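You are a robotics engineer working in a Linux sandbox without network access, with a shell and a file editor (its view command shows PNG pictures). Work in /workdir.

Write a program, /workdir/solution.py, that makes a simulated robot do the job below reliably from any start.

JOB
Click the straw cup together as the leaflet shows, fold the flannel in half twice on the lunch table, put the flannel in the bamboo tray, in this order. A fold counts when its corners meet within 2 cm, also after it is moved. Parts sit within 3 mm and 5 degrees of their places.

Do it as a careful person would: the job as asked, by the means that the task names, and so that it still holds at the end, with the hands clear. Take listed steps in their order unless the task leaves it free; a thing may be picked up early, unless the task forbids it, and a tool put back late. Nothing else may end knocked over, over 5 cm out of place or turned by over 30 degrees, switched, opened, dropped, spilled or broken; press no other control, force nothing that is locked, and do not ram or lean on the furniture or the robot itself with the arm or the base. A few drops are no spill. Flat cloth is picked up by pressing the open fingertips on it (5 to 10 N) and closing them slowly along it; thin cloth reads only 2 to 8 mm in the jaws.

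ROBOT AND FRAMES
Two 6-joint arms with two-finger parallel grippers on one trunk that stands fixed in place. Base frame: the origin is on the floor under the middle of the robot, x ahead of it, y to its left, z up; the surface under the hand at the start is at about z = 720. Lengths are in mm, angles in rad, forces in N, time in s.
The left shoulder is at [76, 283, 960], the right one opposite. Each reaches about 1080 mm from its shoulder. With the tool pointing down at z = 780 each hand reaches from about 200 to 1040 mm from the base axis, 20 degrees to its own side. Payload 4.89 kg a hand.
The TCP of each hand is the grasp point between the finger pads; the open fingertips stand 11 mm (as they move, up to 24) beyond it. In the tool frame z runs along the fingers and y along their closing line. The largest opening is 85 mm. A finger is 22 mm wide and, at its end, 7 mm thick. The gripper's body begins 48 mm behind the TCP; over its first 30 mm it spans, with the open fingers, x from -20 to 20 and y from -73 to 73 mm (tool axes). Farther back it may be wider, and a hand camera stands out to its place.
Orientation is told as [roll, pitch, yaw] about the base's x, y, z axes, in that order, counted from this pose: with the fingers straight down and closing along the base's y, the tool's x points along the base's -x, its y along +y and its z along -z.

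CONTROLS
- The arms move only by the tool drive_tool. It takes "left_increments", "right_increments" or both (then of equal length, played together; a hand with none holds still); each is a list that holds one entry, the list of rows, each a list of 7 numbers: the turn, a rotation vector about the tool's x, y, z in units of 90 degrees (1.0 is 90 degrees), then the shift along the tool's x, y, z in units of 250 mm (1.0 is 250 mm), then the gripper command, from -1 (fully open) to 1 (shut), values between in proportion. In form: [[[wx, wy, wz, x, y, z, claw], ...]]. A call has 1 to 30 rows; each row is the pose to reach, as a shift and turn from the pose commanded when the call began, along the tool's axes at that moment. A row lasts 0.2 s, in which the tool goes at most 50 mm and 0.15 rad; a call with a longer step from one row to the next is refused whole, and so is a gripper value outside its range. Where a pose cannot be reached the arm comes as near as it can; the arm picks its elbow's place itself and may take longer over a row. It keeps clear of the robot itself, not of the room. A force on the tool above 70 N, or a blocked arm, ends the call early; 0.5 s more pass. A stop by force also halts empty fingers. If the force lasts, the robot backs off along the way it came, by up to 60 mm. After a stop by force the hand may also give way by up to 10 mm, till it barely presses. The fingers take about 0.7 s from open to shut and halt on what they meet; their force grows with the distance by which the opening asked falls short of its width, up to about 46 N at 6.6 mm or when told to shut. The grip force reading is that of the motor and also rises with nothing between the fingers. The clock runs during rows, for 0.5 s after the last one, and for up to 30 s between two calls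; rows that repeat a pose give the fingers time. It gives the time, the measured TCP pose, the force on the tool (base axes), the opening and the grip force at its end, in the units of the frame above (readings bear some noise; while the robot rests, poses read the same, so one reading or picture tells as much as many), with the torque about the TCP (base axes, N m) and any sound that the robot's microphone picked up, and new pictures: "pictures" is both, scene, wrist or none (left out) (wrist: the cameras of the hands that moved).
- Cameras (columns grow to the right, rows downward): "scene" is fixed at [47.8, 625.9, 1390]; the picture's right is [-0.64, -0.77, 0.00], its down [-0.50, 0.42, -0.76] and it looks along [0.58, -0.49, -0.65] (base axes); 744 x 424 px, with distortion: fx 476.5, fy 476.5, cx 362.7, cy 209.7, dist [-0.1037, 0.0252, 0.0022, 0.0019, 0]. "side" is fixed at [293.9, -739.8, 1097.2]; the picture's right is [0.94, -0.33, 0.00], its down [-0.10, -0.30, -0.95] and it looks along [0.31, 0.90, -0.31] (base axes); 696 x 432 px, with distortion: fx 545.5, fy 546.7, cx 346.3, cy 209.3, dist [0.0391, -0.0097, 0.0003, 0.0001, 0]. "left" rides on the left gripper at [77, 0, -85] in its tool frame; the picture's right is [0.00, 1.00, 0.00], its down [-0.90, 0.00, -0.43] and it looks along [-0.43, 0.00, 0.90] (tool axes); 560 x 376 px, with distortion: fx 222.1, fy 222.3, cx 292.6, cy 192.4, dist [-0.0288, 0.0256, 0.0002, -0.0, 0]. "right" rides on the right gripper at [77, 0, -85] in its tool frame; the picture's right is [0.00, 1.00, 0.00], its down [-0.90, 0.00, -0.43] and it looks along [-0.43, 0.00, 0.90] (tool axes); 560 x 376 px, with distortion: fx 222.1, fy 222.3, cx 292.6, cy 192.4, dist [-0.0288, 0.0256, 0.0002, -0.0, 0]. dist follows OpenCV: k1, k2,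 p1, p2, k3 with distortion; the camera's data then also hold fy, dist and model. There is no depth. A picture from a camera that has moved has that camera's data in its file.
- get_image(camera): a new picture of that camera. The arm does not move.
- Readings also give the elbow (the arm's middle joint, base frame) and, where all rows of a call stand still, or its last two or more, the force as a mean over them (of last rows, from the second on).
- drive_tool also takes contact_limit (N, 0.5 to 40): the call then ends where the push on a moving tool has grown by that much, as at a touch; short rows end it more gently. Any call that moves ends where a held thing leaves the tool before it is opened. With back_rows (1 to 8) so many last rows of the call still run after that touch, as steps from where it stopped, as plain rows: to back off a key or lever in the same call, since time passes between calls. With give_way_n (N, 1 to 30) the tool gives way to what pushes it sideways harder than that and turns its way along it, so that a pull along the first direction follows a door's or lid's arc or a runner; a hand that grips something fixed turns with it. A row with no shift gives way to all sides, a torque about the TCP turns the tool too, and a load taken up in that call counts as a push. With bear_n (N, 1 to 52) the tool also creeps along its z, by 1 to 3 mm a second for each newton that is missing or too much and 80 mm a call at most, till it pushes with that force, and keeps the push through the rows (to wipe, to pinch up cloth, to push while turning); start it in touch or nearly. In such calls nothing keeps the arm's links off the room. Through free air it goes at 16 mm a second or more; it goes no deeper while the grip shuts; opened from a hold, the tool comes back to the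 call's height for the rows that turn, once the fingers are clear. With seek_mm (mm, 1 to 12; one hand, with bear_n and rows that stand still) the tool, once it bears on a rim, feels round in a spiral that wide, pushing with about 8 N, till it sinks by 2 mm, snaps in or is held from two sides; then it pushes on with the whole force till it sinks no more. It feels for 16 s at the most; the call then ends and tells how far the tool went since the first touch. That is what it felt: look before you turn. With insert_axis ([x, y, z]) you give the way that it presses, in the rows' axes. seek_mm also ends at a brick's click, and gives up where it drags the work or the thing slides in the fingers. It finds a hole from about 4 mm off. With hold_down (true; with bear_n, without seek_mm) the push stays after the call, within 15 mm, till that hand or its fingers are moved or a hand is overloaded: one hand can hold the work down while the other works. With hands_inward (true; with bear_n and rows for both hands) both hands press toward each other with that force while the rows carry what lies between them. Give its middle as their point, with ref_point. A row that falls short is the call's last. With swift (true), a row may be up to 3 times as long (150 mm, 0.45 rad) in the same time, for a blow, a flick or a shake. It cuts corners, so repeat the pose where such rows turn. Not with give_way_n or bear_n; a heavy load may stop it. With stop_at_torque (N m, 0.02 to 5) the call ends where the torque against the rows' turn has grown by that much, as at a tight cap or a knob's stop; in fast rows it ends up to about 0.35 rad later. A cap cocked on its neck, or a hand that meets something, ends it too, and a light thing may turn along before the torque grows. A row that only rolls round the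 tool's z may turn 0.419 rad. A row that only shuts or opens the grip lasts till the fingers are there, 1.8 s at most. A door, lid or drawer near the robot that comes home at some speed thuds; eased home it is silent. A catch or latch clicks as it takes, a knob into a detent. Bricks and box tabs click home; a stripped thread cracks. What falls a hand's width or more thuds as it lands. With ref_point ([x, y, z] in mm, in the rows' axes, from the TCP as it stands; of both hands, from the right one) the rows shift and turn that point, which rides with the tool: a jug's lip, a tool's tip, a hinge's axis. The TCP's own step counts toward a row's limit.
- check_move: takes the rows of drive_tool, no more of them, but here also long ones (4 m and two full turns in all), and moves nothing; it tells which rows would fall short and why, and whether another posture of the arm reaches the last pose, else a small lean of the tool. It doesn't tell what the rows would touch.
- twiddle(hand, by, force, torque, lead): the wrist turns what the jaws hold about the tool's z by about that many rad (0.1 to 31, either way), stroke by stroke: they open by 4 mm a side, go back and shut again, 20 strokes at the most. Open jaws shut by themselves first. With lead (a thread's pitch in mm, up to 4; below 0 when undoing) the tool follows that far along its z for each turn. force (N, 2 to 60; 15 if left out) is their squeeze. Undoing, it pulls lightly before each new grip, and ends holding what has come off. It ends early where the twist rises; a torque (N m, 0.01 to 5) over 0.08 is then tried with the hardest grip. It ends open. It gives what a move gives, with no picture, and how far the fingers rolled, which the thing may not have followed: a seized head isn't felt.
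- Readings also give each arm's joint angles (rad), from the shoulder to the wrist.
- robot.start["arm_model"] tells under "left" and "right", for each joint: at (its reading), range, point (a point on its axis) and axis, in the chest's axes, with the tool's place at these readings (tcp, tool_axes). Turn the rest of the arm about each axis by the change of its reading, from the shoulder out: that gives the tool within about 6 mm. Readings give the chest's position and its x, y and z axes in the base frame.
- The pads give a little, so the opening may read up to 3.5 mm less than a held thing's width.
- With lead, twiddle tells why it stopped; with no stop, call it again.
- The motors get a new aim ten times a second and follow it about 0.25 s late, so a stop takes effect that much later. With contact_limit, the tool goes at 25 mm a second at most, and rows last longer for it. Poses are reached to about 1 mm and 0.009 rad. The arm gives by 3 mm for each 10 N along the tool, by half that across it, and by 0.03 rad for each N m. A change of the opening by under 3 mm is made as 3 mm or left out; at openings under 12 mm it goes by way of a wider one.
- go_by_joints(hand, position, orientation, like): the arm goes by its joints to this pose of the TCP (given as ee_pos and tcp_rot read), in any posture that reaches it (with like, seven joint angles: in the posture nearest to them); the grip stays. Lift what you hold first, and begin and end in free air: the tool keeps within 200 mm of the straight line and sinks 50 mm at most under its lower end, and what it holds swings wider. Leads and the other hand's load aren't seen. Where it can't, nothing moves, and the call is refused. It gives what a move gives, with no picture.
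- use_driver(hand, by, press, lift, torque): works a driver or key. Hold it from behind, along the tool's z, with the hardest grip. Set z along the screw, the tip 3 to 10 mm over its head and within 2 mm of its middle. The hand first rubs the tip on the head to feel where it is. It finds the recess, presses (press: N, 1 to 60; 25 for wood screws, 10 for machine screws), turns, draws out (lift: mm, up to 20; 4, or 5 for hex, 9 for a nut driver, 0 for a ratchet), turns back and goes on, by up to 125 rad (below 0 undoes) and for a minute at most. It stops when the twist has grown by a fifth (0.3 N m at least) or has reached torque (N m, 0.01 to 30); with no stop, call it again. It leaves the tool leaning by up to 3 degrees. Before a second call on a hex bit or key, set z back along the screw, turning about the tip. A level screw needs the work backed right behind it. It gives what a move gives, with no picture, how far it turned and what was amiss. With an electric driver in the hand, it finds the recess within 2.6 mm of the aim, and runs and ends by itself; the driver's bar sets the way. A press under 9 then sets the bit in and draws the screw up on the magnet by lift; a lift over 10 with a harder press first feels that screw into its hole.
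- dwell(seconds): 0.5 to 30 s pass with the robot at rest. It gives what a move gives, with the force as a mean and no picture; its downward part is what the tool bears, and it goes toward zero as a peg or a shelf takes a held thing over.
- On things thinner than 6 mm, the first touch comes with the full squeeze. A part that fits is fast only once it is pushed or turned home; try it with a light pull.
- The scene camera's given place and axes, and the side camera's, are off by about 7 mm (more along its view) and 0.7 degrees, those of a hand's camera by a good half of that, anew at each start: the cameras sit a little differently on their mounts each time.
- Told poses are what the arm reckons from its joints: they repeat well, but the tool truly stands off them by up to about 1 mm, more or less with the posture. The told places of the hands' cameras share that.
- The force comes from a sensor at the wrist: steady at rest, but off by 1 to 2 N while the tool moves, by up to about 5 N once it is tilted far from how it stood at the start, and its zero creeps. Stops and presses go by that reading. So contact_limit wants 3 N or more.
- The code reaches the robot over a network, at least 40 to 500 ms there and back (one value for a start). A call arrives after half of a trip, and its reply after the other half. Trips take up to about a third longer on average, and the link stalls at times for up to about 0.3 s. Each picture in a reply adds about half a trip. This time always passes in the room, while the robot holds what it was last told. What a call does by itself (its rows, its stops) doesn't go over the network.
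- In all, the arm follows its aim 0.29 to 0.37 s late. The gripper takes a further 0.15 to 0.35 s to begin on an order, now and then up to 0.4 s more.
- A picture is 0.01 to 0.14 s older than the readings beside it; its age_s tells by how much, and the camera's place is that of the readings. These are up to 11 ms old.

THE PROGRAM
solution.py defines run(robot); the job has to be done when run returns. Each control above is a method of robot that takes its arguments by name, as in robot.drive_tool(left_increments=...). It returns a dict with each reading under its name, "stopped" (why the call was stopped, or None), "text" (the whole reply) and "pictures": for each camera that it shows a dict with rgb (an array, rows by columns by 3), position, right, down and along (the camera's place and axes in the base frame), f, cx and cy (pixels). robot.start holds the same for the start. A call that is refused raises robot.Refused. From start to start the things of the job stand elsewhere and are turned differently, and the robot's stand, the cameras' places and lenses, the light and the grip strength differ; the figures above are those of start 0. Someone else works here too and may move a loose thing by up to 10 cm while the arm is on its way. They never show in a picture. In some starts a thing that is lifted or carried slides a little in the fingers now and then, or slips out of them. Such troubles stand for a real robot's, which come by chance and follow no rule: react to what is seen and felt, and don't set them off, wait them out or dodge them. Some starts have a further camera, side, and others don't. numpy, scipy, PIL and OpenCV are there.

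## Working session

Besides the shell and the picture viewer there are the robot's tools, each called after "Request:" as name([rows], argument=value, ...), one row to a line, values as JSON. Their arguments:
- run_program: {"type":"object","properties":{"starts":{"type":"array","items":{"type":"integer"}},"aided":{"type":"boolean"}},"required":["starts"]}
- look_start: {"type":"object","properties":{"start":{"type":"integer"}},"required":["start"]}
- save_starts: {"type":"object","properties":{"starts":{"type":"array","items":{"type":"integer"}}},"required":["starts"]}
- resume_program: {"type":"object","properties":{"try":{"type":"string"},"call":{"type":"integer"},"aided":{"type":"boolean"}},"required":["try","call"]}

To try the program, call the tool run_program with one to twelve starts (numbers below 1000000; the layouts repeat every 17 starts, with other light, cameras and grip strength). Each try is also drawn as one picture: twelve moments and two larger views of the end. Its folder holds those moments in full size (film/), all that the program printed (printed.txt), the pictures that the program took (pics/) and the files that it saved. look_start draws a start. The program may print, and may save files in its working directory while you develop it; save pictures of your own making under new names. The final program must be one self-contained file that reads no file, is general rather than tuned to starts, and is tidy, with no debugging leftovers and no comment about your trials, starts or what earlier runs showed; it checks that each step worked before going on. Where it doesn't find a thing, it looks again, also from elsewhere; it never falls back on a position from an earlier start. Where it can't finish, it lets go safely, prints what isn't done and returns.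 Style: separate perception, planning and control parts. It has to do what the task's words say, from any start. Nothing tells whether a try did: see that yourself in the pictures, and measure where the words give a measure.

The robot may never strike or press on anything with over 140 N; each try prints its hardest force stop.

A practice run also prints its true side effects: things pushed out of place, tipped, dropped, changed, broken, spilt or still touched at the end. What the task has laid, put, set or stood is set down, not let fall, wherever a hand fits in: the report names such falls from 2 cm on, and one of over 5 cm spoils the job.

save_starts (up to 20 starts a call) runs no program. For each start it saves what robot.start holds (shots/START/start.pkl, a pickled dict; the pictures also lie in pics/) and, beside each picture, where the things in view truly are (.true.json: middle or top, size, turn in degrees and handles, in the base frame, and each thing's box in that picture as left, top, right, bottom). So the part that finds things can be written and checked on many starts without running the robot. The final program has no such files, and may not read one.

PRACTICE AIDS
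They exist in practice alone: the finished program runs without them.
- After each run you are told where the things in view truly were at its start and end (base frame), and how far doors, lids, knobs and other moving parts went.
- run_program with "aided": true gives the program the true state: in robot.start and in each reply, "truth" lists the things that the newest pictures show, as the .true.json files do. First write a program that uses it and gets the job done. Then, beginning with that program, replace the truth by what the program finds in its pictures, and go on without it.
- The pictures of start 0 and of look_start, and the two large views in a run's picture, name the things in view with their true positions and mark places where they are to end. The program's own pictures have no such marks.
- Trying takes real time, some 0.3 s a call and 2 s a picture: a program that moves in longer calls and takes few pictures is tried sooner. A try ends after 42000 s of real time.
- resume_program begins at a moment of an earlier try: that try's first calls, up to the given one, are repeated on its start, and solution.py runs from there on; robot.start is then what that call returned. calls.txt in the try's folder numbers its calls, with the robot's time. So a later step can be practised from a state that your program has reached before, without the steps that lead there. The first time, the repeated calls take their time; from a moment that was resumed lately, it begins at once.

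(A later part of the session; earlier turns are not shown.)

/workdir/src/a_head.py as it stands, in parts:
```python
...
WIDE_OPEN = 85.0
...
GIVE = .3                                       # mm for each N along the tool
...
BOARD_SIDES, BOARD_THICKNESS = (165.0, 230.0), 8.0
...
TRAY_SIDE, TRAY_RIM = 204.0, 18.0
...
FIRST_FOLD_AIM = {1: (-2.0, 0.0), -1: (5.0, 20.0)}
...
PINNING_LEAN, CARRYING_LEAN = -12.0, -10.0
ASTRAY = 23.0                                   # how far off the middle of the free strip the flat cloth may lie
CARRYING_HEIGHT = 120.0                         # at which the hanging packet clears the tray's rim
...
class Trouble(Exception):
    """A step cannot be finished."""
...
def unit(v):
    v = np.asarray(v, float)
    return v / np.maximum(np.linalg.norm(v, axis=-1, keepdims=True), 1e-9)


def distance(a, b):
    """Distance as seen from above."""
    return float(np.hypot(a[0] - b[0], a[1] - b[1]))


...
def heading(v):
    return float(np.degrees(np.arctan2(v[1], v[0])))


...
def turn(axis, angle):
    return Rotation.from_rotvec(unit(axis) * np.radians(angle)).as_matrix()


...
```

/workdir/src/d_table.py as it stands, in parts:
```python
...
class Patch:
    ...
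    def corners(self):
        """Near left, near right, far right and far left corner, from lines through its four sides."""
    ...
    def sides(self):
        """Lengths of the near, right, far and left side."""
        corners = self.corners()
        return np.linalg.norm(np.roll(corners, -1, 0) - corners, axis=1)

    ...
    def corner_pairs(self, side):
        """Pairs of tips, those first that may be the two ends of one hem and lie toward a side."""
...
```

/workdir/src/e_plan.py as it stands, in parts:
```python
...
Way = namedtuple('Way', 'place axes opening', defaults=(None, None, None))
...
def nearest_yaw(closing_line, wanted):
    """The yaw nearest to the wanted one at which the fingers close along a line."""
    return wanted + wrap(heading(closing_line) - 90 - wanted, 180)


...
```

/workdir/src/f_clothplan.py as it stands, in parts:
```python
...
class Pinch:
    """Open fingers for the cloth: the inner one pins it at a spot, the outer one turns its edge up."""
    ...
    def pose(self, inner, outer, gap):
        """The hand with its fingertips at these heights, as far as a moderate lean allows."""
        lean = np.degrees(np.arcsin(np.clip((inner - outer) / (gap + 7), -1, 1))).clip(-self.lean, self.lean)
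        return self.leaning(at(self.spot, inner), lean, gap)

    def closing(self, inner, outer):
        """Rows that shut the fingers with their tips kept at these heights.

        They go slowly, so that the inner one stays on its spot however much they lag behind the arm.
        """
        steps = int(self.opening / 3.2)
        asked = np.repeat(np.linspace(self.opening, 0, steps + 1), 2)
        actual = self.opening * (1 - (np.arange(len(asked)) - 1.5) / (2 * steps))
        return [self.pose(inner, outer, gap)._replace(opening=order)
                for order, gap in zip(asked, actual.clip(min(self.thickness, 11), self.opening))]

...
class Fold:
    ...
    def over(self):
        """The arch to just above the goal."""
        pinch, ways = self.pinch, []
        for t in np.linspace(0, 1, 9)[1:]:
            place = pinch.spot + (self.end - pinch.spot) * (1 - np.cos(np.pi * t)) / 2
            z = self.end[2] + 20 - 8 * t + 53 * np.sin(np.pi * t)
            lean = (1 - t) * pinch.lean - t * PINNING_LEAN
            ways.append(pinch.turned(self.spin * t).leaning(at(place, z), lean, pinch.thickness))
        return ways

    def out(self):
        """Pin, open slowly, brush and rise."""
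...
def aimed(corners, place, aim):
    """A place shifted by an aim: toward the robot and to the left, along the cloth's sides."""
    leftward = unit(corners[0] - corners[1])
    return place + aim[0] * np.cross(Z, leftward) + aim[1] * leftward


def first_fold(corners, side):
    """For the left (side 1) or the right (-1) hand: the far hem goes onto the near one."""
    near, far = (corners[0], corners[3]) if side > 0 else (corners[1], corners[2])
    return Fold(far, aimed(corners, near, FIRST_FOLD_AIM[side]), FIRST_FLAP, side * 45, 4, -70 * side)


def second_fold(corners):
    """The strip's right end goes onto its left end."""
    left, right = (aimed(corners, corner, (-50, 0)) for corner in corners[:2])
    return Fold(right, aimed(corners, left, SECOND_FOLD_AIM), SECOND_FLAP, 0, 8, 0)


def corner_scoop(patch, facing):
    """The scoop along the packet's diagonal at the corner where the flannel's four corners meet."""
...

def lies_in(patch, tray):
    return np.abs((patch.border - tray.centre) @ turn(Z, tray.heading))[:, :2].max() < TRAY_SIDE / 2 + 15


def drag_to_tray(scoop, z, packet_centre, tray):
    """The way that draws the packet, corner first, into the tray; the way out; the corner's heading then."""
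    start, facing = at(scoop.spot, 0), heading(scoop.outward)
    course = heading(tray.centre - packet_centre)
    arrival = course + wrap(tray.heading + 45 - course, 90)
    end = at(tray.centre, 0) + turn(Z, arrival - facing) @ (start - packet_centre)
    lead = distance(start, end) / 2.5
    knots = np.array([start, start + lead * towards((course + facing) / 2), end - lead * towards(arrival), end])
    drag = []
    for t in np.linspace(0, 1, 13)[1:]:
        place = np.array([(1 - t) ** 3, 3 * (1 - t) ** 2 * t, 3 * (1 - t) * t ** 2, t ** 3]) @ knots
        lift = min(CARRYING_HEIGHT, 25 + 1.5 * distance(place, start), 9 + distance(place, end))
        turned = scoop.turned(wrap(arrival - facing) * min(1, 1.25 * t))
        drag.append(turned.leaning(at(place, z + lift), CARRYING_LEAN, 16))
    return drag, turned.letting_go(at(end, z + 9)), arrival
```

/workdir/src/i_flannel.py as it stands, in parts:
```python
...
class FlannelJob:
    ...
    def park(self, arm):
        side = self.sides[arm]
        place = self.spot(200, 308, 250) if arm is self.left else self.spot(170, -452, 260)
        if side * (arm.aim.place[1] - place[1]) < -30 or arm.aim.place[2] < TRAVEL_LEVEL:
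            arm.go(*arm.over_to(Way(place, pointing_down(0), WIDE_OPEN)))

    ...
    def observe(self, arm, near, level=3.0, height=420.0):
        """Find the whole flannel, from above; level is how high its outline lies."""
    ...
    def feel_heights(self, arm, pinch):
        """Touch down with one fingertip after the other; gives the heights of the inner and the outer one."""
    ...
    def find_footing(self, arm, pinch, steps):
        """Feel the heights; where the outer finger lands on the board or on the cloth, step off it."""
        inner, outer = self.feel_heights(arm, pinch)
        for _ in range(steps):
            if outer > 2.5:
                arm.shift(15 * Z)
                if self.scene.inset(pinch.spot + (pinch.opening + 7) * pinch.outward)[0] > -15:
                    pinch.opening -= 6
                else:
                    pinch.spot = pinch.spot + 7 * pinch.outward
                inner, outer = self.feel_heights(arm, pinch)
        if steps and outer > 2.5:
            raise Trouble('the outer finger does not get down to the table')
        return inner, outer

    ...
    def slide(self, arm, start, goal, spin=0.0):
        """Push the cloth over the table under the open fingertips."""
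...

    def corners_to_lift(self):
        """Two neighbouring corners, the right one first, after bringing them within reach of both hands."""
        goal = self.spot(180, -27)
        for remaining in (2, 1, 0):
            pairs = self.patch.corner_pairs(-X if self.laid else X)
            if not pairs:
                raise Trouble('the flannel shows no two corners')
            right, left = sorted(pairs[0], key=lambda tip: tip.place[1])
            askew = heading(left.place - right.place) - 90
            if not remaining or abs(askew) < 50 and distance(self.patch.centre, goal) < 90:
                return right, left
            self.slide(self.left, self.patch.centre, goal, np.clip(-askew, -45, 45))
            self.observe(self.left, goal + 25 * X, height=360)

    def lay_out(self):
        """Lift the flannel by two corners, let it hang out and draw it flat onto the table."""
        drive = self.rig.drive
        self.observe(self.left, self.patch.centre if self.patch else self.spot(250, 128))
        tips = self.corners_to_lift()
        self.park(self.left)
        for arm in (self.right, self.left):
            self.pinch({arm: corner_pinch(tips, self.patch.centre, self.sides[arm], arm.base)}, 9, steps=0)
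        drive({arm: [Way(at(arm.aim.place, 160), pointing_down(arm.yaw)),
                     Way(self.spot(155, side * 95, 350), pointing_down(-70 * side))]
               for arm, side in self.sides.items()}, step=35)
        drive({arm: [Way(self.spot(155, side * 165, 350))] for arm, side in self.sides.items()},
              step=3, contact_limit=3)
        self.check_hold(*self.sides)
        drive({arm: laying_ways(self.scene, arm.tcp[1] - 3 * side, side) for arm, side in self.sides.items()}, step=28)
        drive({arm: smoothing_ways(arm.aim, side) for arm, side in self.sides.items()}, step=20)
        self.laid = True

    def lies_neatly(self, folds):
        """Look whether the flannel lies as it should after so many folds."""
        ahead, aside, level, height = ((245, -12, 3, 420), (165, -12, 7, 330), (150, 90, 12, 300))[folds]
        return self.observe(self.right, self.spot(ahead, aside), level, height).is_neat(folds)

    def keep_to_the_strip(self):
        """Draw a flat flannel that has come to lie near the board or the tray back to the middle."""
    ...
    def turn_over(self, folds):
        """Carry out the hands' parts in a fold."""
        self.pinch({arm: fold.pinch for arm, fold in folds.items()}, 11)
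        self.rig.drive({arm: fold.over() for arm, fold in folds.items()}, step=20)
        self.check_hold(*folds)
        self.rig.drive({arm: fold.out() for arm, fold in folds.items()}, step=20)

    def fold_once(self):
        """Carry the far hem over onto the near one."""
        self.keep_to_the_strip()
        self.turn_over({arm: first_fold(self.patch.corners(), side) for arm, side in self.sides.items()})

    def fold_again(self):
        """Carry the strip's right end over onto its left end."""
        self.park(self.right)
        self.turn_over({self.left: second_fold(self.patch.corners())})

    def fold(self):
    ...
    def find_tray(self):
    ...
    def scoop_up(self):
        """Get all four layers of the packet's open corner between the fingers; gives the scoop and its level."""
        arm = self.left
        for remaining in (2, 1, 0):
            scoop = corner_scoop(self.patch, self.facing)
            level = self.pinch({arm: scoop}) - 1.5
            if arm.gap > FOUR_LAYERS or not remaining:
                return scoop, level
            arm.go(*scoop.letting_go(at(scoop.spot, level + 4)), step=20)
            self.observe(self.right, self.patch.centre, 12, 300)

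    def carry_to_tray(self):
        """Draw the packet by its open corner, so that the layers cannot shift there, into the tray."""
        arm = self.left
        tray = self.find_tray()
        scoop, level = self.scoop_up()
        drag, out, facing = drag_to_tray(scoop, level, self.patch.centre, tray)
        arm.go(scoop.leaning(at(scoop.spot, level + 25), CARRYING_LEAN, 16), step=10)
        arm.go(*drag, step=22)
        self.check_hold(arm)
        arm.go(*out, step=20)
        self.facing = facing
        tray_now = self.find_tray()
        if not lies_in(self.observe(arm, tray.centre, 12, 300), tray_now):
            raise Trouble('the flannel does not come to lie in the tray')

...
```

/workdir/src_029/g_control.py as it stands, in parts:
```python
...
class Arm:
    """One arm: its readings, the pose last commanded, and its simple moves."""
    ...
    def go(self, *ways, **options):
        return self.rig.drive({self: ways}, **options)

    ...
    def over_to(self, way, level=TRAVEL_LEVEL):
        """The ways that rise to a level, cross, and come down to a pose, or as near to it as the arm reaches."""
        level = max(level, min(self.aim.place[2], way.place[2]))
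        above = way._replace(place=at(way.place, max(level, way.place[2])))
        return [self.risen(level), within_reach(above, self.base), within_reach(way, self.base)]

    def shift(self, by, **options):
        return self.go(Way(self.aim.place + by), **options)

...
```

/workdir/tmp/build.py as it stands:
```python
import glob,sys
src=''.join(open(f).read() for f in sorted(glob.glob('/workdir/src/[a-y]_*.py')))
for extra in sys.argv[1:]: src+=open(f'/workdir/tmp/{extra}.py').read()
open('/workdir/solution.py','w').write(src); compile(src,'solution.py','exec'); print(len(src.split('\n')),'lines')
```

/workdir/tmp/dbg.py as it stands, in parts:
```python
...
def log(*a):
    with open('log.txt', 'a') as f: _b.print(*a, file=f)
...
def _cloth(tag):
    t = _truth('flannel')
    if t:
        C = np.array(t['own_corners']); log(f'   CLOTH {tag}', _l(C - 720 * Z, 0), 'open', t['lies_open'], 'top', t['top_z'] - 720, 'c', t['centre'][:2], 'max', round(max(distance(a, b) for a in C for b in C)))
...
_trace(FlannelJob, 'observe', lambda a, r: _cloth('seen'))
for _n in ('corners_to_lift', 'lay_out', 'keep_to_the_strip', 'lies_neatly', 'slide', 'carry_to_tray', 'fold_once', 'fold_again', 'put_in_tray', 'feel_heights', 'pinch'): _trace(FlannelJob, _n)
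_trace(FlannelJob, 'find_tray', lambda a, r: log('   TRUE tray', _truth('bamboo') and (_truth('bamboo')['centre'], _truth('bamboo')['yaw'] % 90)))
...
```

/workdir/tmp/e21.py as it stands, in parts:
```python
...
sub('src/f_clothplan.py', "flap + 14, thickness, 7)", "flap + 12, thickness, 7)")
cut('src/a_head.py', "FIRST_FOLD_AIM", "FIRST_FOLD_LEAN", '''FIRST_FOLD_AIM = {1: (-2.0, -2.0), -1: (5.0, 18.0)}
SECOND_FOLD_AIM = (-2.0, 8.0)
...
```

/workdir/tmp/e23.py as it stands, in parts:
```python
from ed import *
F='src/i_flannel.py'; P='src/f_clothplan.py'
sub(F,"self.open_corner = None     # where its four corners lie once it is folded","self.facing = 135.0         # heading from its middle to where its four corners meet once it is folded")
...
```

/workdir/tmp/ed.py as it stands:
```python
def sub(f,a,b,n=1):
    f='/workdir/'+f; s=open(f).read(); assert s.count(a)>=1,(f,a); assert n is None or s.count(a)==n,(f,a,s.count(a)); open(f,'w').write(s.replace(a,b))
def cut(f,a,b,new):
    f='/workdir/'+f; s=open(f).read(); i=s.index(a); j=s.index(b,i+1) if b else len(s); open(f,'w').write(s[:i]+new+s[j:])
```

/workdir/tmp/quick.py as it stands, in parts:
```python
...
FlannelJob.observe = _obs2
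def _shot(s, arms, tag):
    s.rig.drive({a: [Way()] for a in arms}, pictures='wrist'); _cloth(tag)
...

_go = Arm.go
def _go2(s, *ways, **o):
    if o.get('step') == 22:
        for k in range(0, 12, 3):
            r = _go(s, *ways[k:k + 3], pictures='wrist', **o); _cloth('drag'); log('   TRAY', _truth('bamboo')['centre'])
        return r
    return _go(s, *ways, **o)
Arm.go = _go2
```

View /workdir/tmp/m.png

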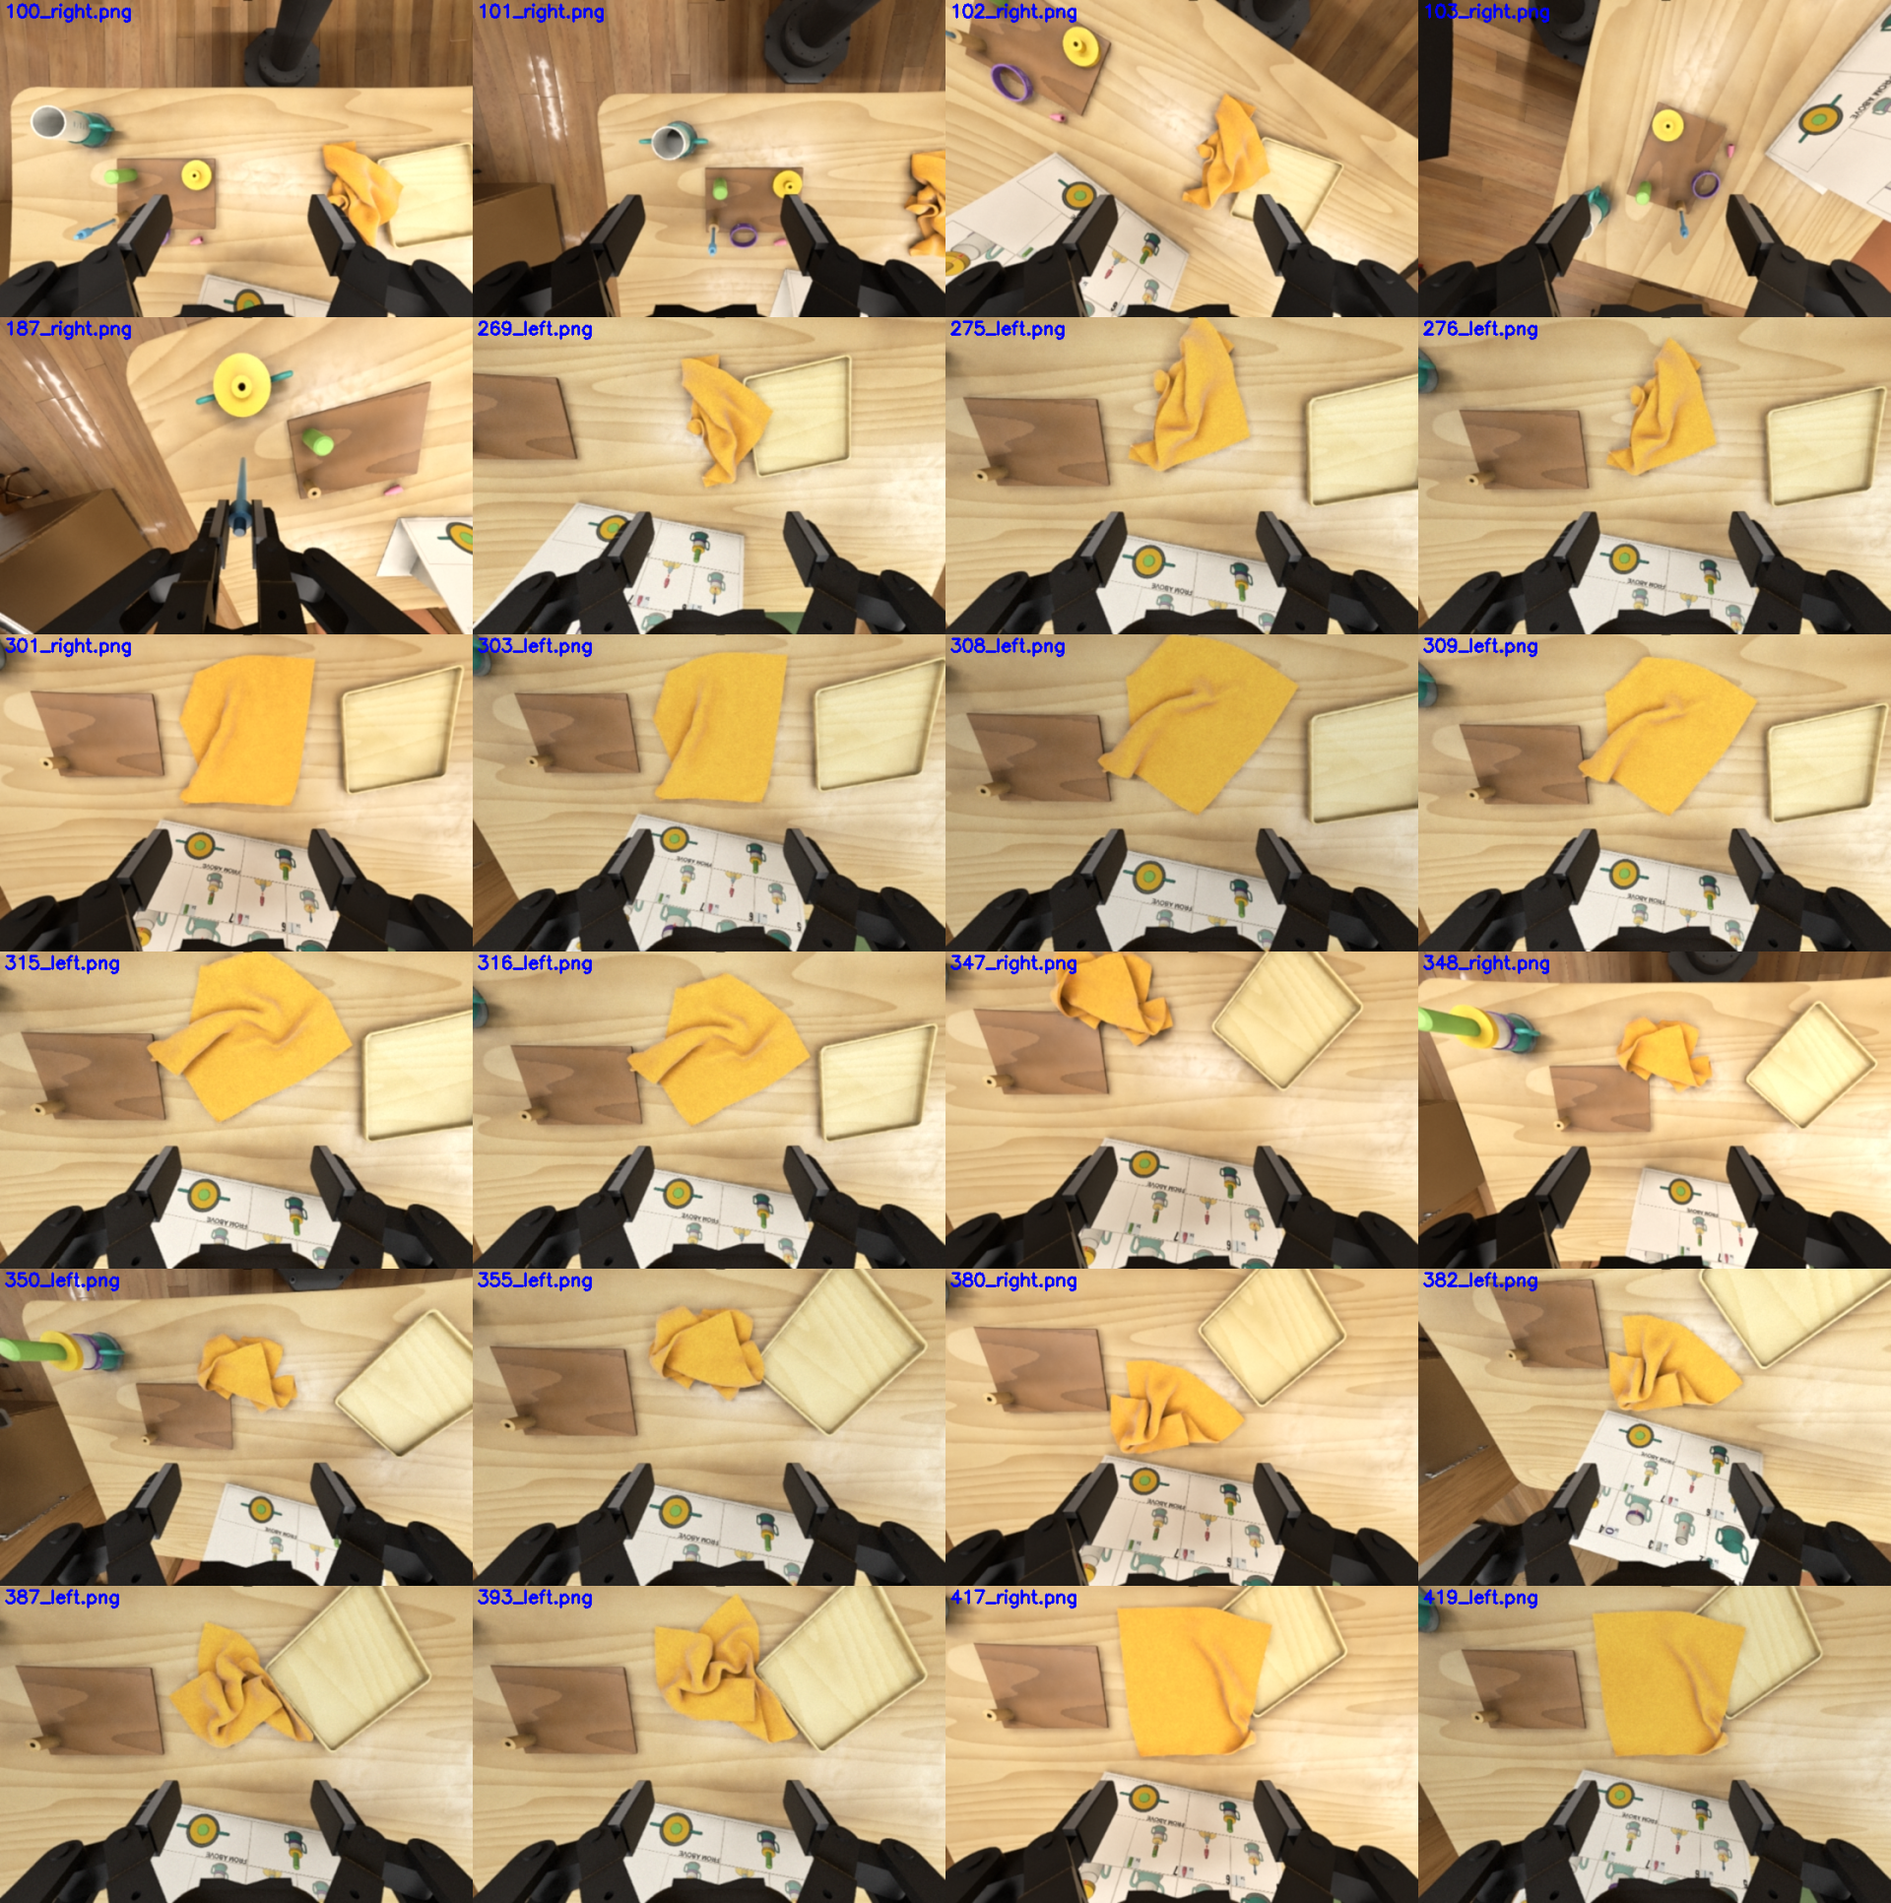

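```bash
cd /workdir; grep -n -B8 -A6 "does not reach" runs/030_start186/log.txt | cut -c1-330 | head -40; grep -h -A1 "<< find_tray" runs/030_start1*/log.txt | cut -c1-120 | awk 'NR%6<3' | head -30;  grep -h EDGE runs/030_start1*/log.txt | cut -c1-100 | head -14
```

```text
508-   674.4 l n12 [547.1, 102.0, 3.0] > [548.1, 101.3, 19.0] y50 l7 F[-0.4, 0.0, 2.5] g85.6/0.4 3.5 stopped in row 10 (left hand): the force on the tool changed by as much as  
509-   675.7 l n2 [546.8, 102.2, 25.2] > [545.7, 102.6, 24.8] y50 l16 F[0.4, 0.1, 0.1] g85.1/0.0  
510-   677.0 l n12 [546.8, 102.2, -9.8] > [545.9, 102.6, 23.4] y50 l16 F[1.3, -0.2, 0.6] g85.1/0.0 3.5 stopped in row 3 (left hand): the force on the tool changed by as much as w 
511-<< feel_heights  (12.95, -0.88)
512-   684.0 l n30 [560.9, 90.5, 25.0] > [561.1, 90.3, 28.5] y50 l16 F[-2.6, 2.4, 7.8] g38.0/1.3  
513-   690.5 l n25 [567.6, 85.0, 27.3] > [568.5, 84.7, 29.2] y50 l30 F[1.0, 0.5, 5.3] g12.4/41.7  
514-   691.9 l n2 [567.6, 85.0, 42.3] > [567.9, 84.7, 41.9] y50 l30 F[-0.1, 0.1, -0.2] g12.0/40.6  
515-<< pinch  12.95
516:!! carry_to_tray: the left hand does not reach
517->> let_go
518-   695.7 l n7 [573.5, 79.9, 28.0] > [573.2, 80.2, 37.7] y50 l9 F[0.2, 0.2, 3.0] g11.5/38.6 5 stopped in row 7 (left hand): the force on the tool changed by as much as w 
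519-   697.6 l n3 [573.2, 80.2, 37.7] > [573.5, 80.1, 37.0] y50 l8 F[0.0, 0.5, 1.0] g35.6/0.0  
520-   698.9 l n8 [573.2, 80.2, 215.0] > [573.0, 79.9, 59.1] y50 l8 F[0.6, -0.3, 0.0] g35.6/0.2 True left hand out of reach, approached as far as the arm can: row 2 (row 2: the arm would meet the other arm; short by 22.0 mm and 0.0 rad)
521->> let_go
522-   700.4 r n3 [657.4, 66.5, 204.1] > [657.3, 66.6, 204.1] y0 l8 F[1.4, 0.0, 0.4] g85.1/0.0  
<< find_tray  Rect([522.5, 419.0, 18.0] 20.0)
   TRUE tray ([519.0, 421.0, 729.0], 20.0)
--
<< find_tray  Rect([663.0, 432.7, 18.0] 2.5)
   TRUE tray ([665.0, 436.0, 729.0], 4.0)
--
<< find_tray  Rect([552.5, 318.9, 18.0] 87.5)
   TRUE tray ([563.0, 322.0, 729.0], 87.0)
--
<< find_tray  Rect([611.8, 333.9, 18.0] 30.0)
   TRUE tray ([611.0, 342.0, 729.0], 30.0)
--
<< find_tray  Rect([645.1, 404.3, 18.0] 7.5)
   TRUE tray ([651.0, 406.0, 729.0], 7.0)
--
<< find_tray  Rect([574.5, 83.8, 18.0] 35.0)
   TRUE tray ([559.0, 58.0, 729.0], 37.0)
--
<< find_tray  Rect([706.0, 451.9, 18.0] 80.0)
   TRUE tray ([711.0, 452.0, 729.0], 79.0)
--
<< find_tray  Rect([542.5, 287.6, 18.0] 85.0)
   TRUE tray ([546.0, 285.0, 729.0], 87.0)
--
<< find_tray  Rect([634.3, 349.7, 18.0] 77.5)
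   TRUE tray ([637.0, 355.0, 729.0], 77.0)
--
<< find_tray  Rect([577.6, 445.0, 18.0] 67.5)
   TRUE tray ([576.0, 444.0, 729.0], 69.0)
--
   EDGE 347.0 -403.0 board Rect([598.8, -244.8, 8.0] 177.5) [598.0, -245.0, 742.0] mount [-3.95, 3.1
   EDGE 399.0 -401.0 board Rect([645.0, -243.7, 8.0] 0.0) [645.0, -245.0, 742.0] mount [1.12, -5.6, 
   EDGE 299.0 -401.0 board Rect([548.3, -294.4, 8.0] 0.0) [545.0, -295.0, 742.0] mount [1.13, 0.29, 
   EDGE 299.0 -401.0 board Rect([547.8, -294.9, 8.0] 0.0) [545.0, -295.0, 742.0] mount [1.13, 0.29, 
   EDGE 299.0 -401.0 board Rect([547.3, -297.9, 8.0] 0.0) [545.0, -295.0, 742.0] mount [1.13, 0.29, 
   EDGE 447.0 -403.0 board Rect([694.7, -347.4, 8.0] 0.0) [695.0, -345.0, 742.0] mount [0.04, 3.17, 
   EDGE 447.0 -403.0 board Rect([694.2, -347.9, 8.0] 0.0) [695.0, -345.0, 742.0] mount [0.04, 3.17, 
   EDGE 445.0 -405.0 board Rect([708.2, -250.0, 8.0] 5.0) [708.0, -250.0, 742.0] mount [1.93, 3.45, 
   EDGE 445.0 -405.0 board Rect([707.7, -250.5, 8.0] 5.0) [708.0, -250.0, 742.0] mount [1.93, 3.45, 
   EDGE 445.0 -405.0 board Rect([707.3, -251.0, 8.0] 5.0) [708.0, -250.0, 742.0] mount [1.93, 3.45, 
   EDGE 445.0 -405.0 board Rect([709.3, -251.4, 8.0] 5.0) [708.0, -250.0, 742.0] mount [1.93, 3.45, 
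   EDGE 445.0 -405.0 board Rect([708.8, -251.9, 8.0] 5.0) [708.0, -250.0, 742.0] mount [1.93, 3.45, 
   EDGE 445.0 -405.0 board Rect([708.4, -252.4, 8.0] 5.0) [708.0, -250.0, 742.0] mount [1.93, 3.45, 
   EDGE 445.0 -405.0 board Rect([707.7, -250.5, 8.0] 5.0) [708.0, -250.0, 742.0] mount [1.93, 3.45, 
```

```bash
cd /workdir; cp -r src src_030; cat > tmp/e24.py <<'E'
from ed import *
I='src/i_flannel.py'; F='src/f_clothplan.py'; A='src/a_head.py'
sub(I,"""            scoop = corner_scoop(self.patch, self.facing)
""","""            self.park(self.right)
            scoop = corner_scoop(self.patch, self.facing)
""")
sub(I,"""        if steps and outer > 2.5:
""","""        if outer > (2.5 if steps else BOARD_THICKNESS + 3):
""")
cut(I,"    def corners_to_lift(self):","    def lay_out(self):",'''    def corners_to_lift(self):
        """Two neighbouring corners, the right one first, after bringing them within reach of both hands."""
        tray = self.find_tray() if self.laid else None
        self.observe(self.left, self.patch.centre if self.patch else self.spot(250, 128))
        goal = self.spot(180, -27)
        for remaining in (3, 2, 1, 0):
            pairs = self.patch.corner_pairs(-X if self.laid else X)
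            if not pairs:
                raise Trouble('the flannel shows no two corners')
            right, left = sorted(pairs[0], key=lambda tip: tip.place[1])
            askew = heading(left.place - right.place) - 90
            crowding = max(0, FINGER_ROOM - beyond_rim(left.place, tray)) if tray else 0
            if not remaining or abs(askew) < 50 and distance(self.patch.centre, goal) < 90 and not crowding:
                return right, left
            if abs(askew) < 50 and crowding:
                self.slide(self.left, self.patch.centre, self.patch.centre - (crowding + 12) * Y)
            else:
                self.slide(self.left, self.patch.centre, goal, np.clip(-askew, -45, 45))
            self.observe(self.left, goal + 25 * X, height=380)

''')
sub(I,"""        self.observe(self.left, self.patch.centre if self.patch else self.spot(250, 128))
        tips = self.corners_to_lift()""","""        tips = self.corners_to_lift()""")
cut(F,"def lies_in(","def drag_to_tray",'''def beyond_rim(points, tray):
    """How far the outermost of these points lies outside the tray."""
    return np.abs((points - tray.centre) @ turn(Z, tray.heading))[..., :2].max() - TRAY_SIDE / 2


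''')
sub(I,"if not lies_in(self.observe(arm, tray.centre, 12, 300), tray_now):","if beyond_rim(self.observe(arm, tray.centre, 12, 300).border, tray_now) > 15:")
sub(A,"ASTRAY = 23.0 ","""FINGER_ROOM = 42.0                              # that a pinch needs between a corner and the tray
SLACK, GATHERING_FORCE, GATHER_SHIFT = 26.0, 5.0, 0.0
BOW, LOW = 0.0, False
ASTRAY = 23.0 """)
# gather
sub(F,"def closing(self, inner, outer):","def closing(self, inner, outer, until=0.0):")
sub(F,"""        steps = int(self.opening / 3.2)
        asked = np.repeat(np.linspace(self.opening, 0, steps + 1), 2)
        actual = self.opening * (1 - (np.arange(len(asked)) - 1.5) / (2 * steps))
""","""        steps = int((self.opening - until) / 3.2)
        asked = np.r_[np.repeat(np.linspace(self.opening, until, steps + 1), 2), until]
        actual = self.opening - (self.opening - until) * (np.arange(len(asked)) - 1.5) / (2 * steps)
""")
sub(F,"actual.clip(min(self.thickness, 11), self.opening))]","actual.clip(max(min(self.thickness, 11), until), self.opening))]")
sub(F,"def second_fold(corners):",'''def hem_gather(corners):
    """The open fingers on the middle of the strip's upper hem; the left one is to stay where it is."""
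    leftward = unit(corners[0] - corners[1])
    spot = aimed(corners, (corners[0] + corners[1]) / 2, (-30, (WIDE_OPEN - SLACK) / 2 + GATHER_SHIFT))
    return Pinch(spot, -leftward, nearest_yaw(leftward, 0), WIDE_OPEN, thickness=0)


def second_fold(corners):''')
sub(F,"""            z = self.end[2] + 20 - 8 * t + 53 * np.sin(np.pi * t)
""","""            z = self.end[2] + 20 - 8 * t + 53 * np.sin(np.pi * t)
            if self.spin:
                if LOW:
                    z = self.end[2] + (37, 55, 65, 60, 42, 24, 15, 12)[int(round(t * 8)) - 1]
                place = place + np.sign(self.spin) * BOW * (.15, .4, .7, .95, 1, .75, .3, 0)[int(round(t * 8)) - 1] * Y
""")
sub(I,'''    def fold_once(self):
        """Carry the far hem over onto the near one."""
        self.keep_to_the_strip()
        self.turn_over({arm: first_fold(self.patch.corners(), side) for arm, side in self.sides.items()})
''','''    def gather_hem(self):
        """Draw some slack into the middle of the upper layer, which the second fold takes round the shorter way."""
        arm, pinch = self.right, hem_gather(self.patch.corners())
        arm.go(*arm.over_to(pinch.pose(40, 40, WIDE_OPEN), 130))
        level = np.array(self.feel_heights(arm, pinch)) - GIVE * GATHERING_FORCE
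        arm.go(*pinch.closing(*level, WIDE_OPEN - SLACK), hold=1)
        arm.shift(50 * Z, step=8)

    def fold_once(self):
        """Carry the far hem over onto the near one."""
        self.keep_to_the_strip()
        self.turn_over({arm: first_fold(self.patch.corners(), side) for arm, side in self.sides.items()})
        if SLACK and self.lies_neatly(1):
            self.gather_hem()
''')
E
cd tmp && python3 e24.py && cd ..
python3 - <<'E'
s=open('/workdir/tmp/quick.py').read()
i=s.index('def _shot'); 
s=s[:i]+'''_go = Arm.go
def _go2(s, *ways, **o):
    if o.get('step') == 8 and len(ways) == 1:
        _go(s, Way(), pictures='wrist'); _cloth('gathered')
    return _go(s, *ways, **o)
Arm.go = _go2
'''
open('/workdir/tmp/quick.py','w').write(s)
open('/workdir/tmp/var.py','w').write('''
_CAP = 420
def _variant(k):
    G = {1: (-2, 2), -1: (3, 0)}
    V = {0: dict(SLACK=26, GATHERING_FORCE=3, FIRST_FOLD_AIM=G), 1: dict(SLACK=26, GATHERING_FORCE=8, FIRST_FOLD_AIM=G),
         2: dict(SLACK=32, GATHERING_FORCE=3, FIRST_FOLD_AIM=G), 3: dict(SLACK=32, GATHERING_FORCE=8, FIRST_FOLD_AIM=G),
         5: dict(SLACK=26, GATHERING_FORCE=5, FIRST_FOLD_AIM=G, GATHER_SHIFT=-20), 6: dict(SLACK=26, GATHERING_FORCE=5, FIRST_FOLD_AIM=G, GATHER_SHIFT=20),
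         7: dict(SLACK=26, GATHERING_FORCE=5, FIRST_FOLD_AIM=G), 11: dict(SLACK=32, GATHERING_FORCE=5, FIRST_FOLD_AIM=G, GATHER_SHIFT=-20),
         12: dict(SLACK=0, BOW=20, LOW=True), 13: dict(SLACK=0, BOW=35, LOW=True),
         14: dict(SLACK=0, BOW=35, LOW=False), 15: dict(SLACK=0, BOW=20, LOW=True)}.get(k, {})
    globals().update(V); log('VAR', k, {a: b for a, b in V.items() if a != 'FIRST_FOLD_AIM'})
''')
E
sed -i "s/'fold_once', 'fold_again'/'gather_hem', 'fold_once', 'fold_again'/" tmp/dbg.py
cat tmp/mock.py | head -70; python3 tmp/build.py dbg && python3 tmp/mock.py 3 2>&1 | tail -5
```

```text
import sys,pickle,json,os,types
sys.path.insert(0,'/workdir'); os.chdir('/tmp'); 
if os.path.exists('log.txt'): os.remove('log.txt')
import solution as S, numpy as np
from solution import *
s=int(sys.argv[1]); T=json.load(open(f'/workdir/shots/{s}/pics/000_scene.true.json')); T=T if isinstance(T,list) else T.get('things',T)
for c in('right','left'):
    U=json.load(open(f'/workdir/shots/{s}/pics/000_{c}.true.json')); T+=U if isinstance(U,list) else U.get('things',U)
tr=lambda n:next(t for t in T if n in t['name'])
W={}
for k in (HOLDER,)+PARTS:
    t=tr(S._TN[k.name]); ax=turn(towards(t['yaw']+90 if t['tilt']>50 else 90),t['tilt'])@Z; W[k]=Body(k,np.array(t['centre'])-720*Z-ax*(36 if k is HOLDER else k.height/2),ax)
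class Robot:
    class Refused(Exception): pass
    def __init__(r):
        r.start=pickle.load(open(f'/workdir/shots/{s}/start.pkl','rb')); r.d=dict(r.start); r.t=0; r.held=None; r.calls=0; r.pics=0
        r.P={h:(np.array(r.d[h+'_ee_pos']),pointing_down(0)) for h in('left','right')}
    def check_move(r,**k): return {'text':'every row is in reach'}
    def drive_tool(r,left_increments=None,right_increments=None,contact_limit=None,pictures=None,**k):
        stop=None; r.calls+=1; r.pics+=bool(pictures)
        for h,rows in(('left',left_increments),('right',right_increments)):
            if rows is None: continue
            rows=np.array(rows[0]); assert 1<=len(rows)<=30; p,R=r.P[h]; q0,R0=p,R
            for w in rows:
                q=p+R@w[3:6]*250; Q=R@Rotation.from_rotvec(w[:3]*np.pi/2).as_matrix()
                assert np.linalg.norm(q-q0)<=50 and Rotation.from_matrix(R0.T@Q).magnitude()<=.15,(np.linalg.norm(q-q0),Rotation.from_matrix(R0.T@Q).magnitude()); q0,R0=q,Q
            g=(1-rows[-1,6])*42.5; fn=[f.function for f in __import__('inspect').stack()]
            if contact_limit and 'tap_for_hole' not in fn and 'reach_for' not in fn and contact_limit!=5: stop='touch'; q=q+Z*(24 if 'gauge_table' in fn else 9)*(contact_limit!=3)
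            if h=='right' and 'fold' not in fn:
                if r.held is None and g<57:
                    for kk,b in W.items():
                        if distance(b.point(kk.grip_at+5),q)<(60 if kk is HOLDER else 22) and q[2]-720<b.point(kk.grip_at)[2]+32 and g<kk.grip_width and kk not in SC[0].in_cup and (kk is not HOLDER or 'move_holder' in fn): r.held=b.seen_from(q-720*Z,Q)
                if r.held:
                    W[r.held.kind]=r.held.carried(q-720*Z,Q)
                    if g>r.held.kind.grip_width+1: r.held=None
                    else: g=r.held.kind.grip_width
            elif g<1: g=12 if 'put_in_tray' in fn else 5
            r.P[h]=q,Q; r.d[h+'_ee_pos']=q.round(1).tolist(); r.d[h+'_tcp_rot']=Rotation.from_matrix(Q@pointing_down(0)).as_euler('xyz').tolist(); r.d[h+'_finger_gap']=round(g,1); n=len(rows)
        r.t+=.2*n+.8; r.d.update(stopped=stop,text='',time_s=round(r.t,1),pictures={'left':0,'right':0},heard='snap' if 'press' in fn else ''); return dict(r.d)
S.View=lambda shot,cam,th,tcp,ax,gap: types.SimpleNamespace(tcp=tcp,tool_axes=ax)
S.search=lambda k,v,al,last=None: W[k]
S.fit=lambda G,v,reaches=None,calibrate=False:[W[g.body.kind] for g in G]
S.agreement=lambda *a:.8; S.fit_in_hand=lambda h,v:h
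S.handle_heading=lambda h,v: tr('holder')['yaw'] if h.foot[1]>O[1]-300 else 90
O=np.array(tr('lunch')['top']); S.find_table_edge=lambda v:O[0]-405
def rect(c,y,sd): return Rectangle(np.array(c,float),y,np.array([c+a*sd[0]/2*towards(y)+b*sd[1]/2*towards(y+90) for a,b in((1,1),(-1,1),(-1,-1),(1,-1))]))
S.find_rectangle=lambda v,sd,n,sp: rect(at(tr('bamboo')['centre'],18),tr('bamboo')['yaw']%90,sd) if sd[0]==sd[1] else rect(at(tr('board')['centre'],8),(tr('board')['yaw']+90)%180,sd)
def poly(C):
    C=np.array(C,float); B=np.vstack([a+np.outer(np.arange(0,1,1/distance(a,b)),b-a) for a,b in zip(C,np.roll(C,-1,0))]); return Patch(np.c_[B,0*B[:,0]],True)
def ff(v,e,level=3):
    fn=[f.function for f in __import__('inspect').stack()]; o=O[:2]
    if 'put_in_tray' in fn:
        ff.n+=1
        if ff.n>0: return poly(rect(at(tr('bamboo')['centre'],0),tr('bamboo')['yaw'],(150,150)).corners[:,:2])
    folds=next((f.frame.f_locals['folds'] for f in __import__('inspect').stack() if f.function=='lies_neatly'),None)
    if 'put_in_tray' in fn or folds==2: return poly(o+[[-305,105],[-305,-45],[-160,-45],[-160,105]])
    if folds==1: return poly(o+[[-305,105],[-305,-195],[-160,-195],[-160,105]])
    if 'corners_to_lift' in fn: return poly(o+[[-214,80],[-360,-50],[-280,-120],[-66,-136],[-80,-60]])
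    if v.tool_axes is not None and ff.m==0: ff.m=1; return poly(o+[[-189,201],[-262,27],[-170,30],[21,126]])
    return poly(o+[[-301,84],[-265,-206],[13,-181],[-13,101]])
ff.n=ff.m=0; S.find_flannel=ff
SC=[]; _i=Scene.__init__
def i2(x): _i(x); SC.append(x)
Scene.__init__=i2
R=Robot(); S.run(R); print(s,'time',round(R.t),'calls',R.calls,'pics',R.pics,{k.name:W[k].foot.round().tolist() for k in (HOLDER,MOUTHPIECE,COVER)})
2110 lines
3 time 590 calls 220 pics 55 {'holder': [545.0, -478.0, 7.0], 'mouthpiece': [545.0, -478.0, 120.0], 'cover': [545.0, -478.0, 90.0]}
```

```bash
cd /workdir; grep -A26 ">> gather_hem" /tmp/log.txt | cut -c1-150; python3 tmp/build.py dbg nocup var quick
```

```text
>> gather_hem
   479.6 r n7 [575.0, -8.0, 50.7] > [575.0, -8.0, 50.7] y0 l0 F[0.0, 0.0, 0.0] g85.0/0.2  
>> feel_heights right .
   481.0 r n3 [575.0, -6.9, 28.4] > [575.0, -6.9, 28.4] y-0 l5 F[0.0, 0.0, 0.0] g85.0/0.2  
   484.2 r n12 [575.0, -6.9, -6.6] > [575.0, -6.9, 2.4] y-0 l5 F[0.0, 0.0, 0.0] g85.0/0.2 3.5 touch 
   485.4 r n2 [575.0, -8.8, 9.0] > [575.0, -8.8, 9.0] y-0 l5 F[0.0, 0.0, 0.0] g85.0/0.2  
   488.6 r n12 [575.0, -8.8, -26.0] > [575.0, -8.8, -17.0] y0 l5 F[0.0, 0.0, 0.0] g85.0/0.2 3.5 touch 
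<< feel_heights  (-11.99, -32.00)
   493.4 r n20 [575.0, 0.7, -4.4] > [575.0, 0.7, -4.5] y-0 l18 F[0.0, 0.0, 0.0] g59.0/0.2  
   495.6 r n7 [575.0, 0.7, 45.6] > [575.0, 0.7, 45.5] y-0 l18 F[0.0, 0.0, 0.0] g59.0/0.2  
>> lies_neatly 1
>> observe right [610.0, 10.8, 0.0] 7 330
   498.2 r n9 [674.4, 10.8, 235.1] > [674.5, 10.8, 235.1] y0 l8 F[0.0, 0.0, 0.0] g85.0/0.2 wrist  
<< observe  Patch(whole True area 0.510 c [618.0, 5.0] hd 0.0 sides [300.0, 145.0, 300.0, 145.0] rag 0 corners [[545.0, 155.0], [545.0, -145.0], [690.
<< lies_neatly  True
>> fold_again
   501.4 r n12 [615.0, -429.2, 260.0] > [615.0, -429.2, 260.0] y-0 l0 F[0.0, 0.0, 0.0] g85.0/0.2  
>> pinch . 11
   505.0 l n14 [595.1, -124.5, 55.4] > [595.2, -124.5, 55.5] y-0 l0 F[0.0, 0.0, 0.0] g65.0/0.0  
>> feel_heights left .
   506.2 l n2 [595.1, -124.5, 39.4] > [595.2, -124.5, 39.5] y-0 l0 F[0.0, 0.0, 0.0] g65.0/0.0  
   509.4 l n12 [595.1, -124.5, 4.4] > [595.2, -124.5, 13.5] y-0 l0 F[0.0, 0.0, 0.0] g65.0/0.0 3.5 touch 
   510.6 l n2 [595.1, -127.6, 19.8] > [595.1, -127.6, 19.8] y-0 l13 F[0.0, 0.0, 0.0] g65.0/0.0  
   513.8 l n12 [595.1, -127.6, -15.2] > [595.1, -127.6, -6.2] y-0 l13 F[0.0, 0.0, 0.0] g65.0/0.0 3.5 touch 
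<< feel_heights  (-3.93, -31.97)
   520.6 l n30 [595.3, -105.0, 14.5] > [595.3, -105.0, 14.5] y-0 l7 F[0.0, 0.0, 0.0] g19.5/0.0  
   524.2 l n14 [595.3, -98.9, 15.4] > [595.3, -98.9, 15.4] y-0 l7 F[0.0, 0.0, 0.0] g5.0/0.0  
2165 lines
```

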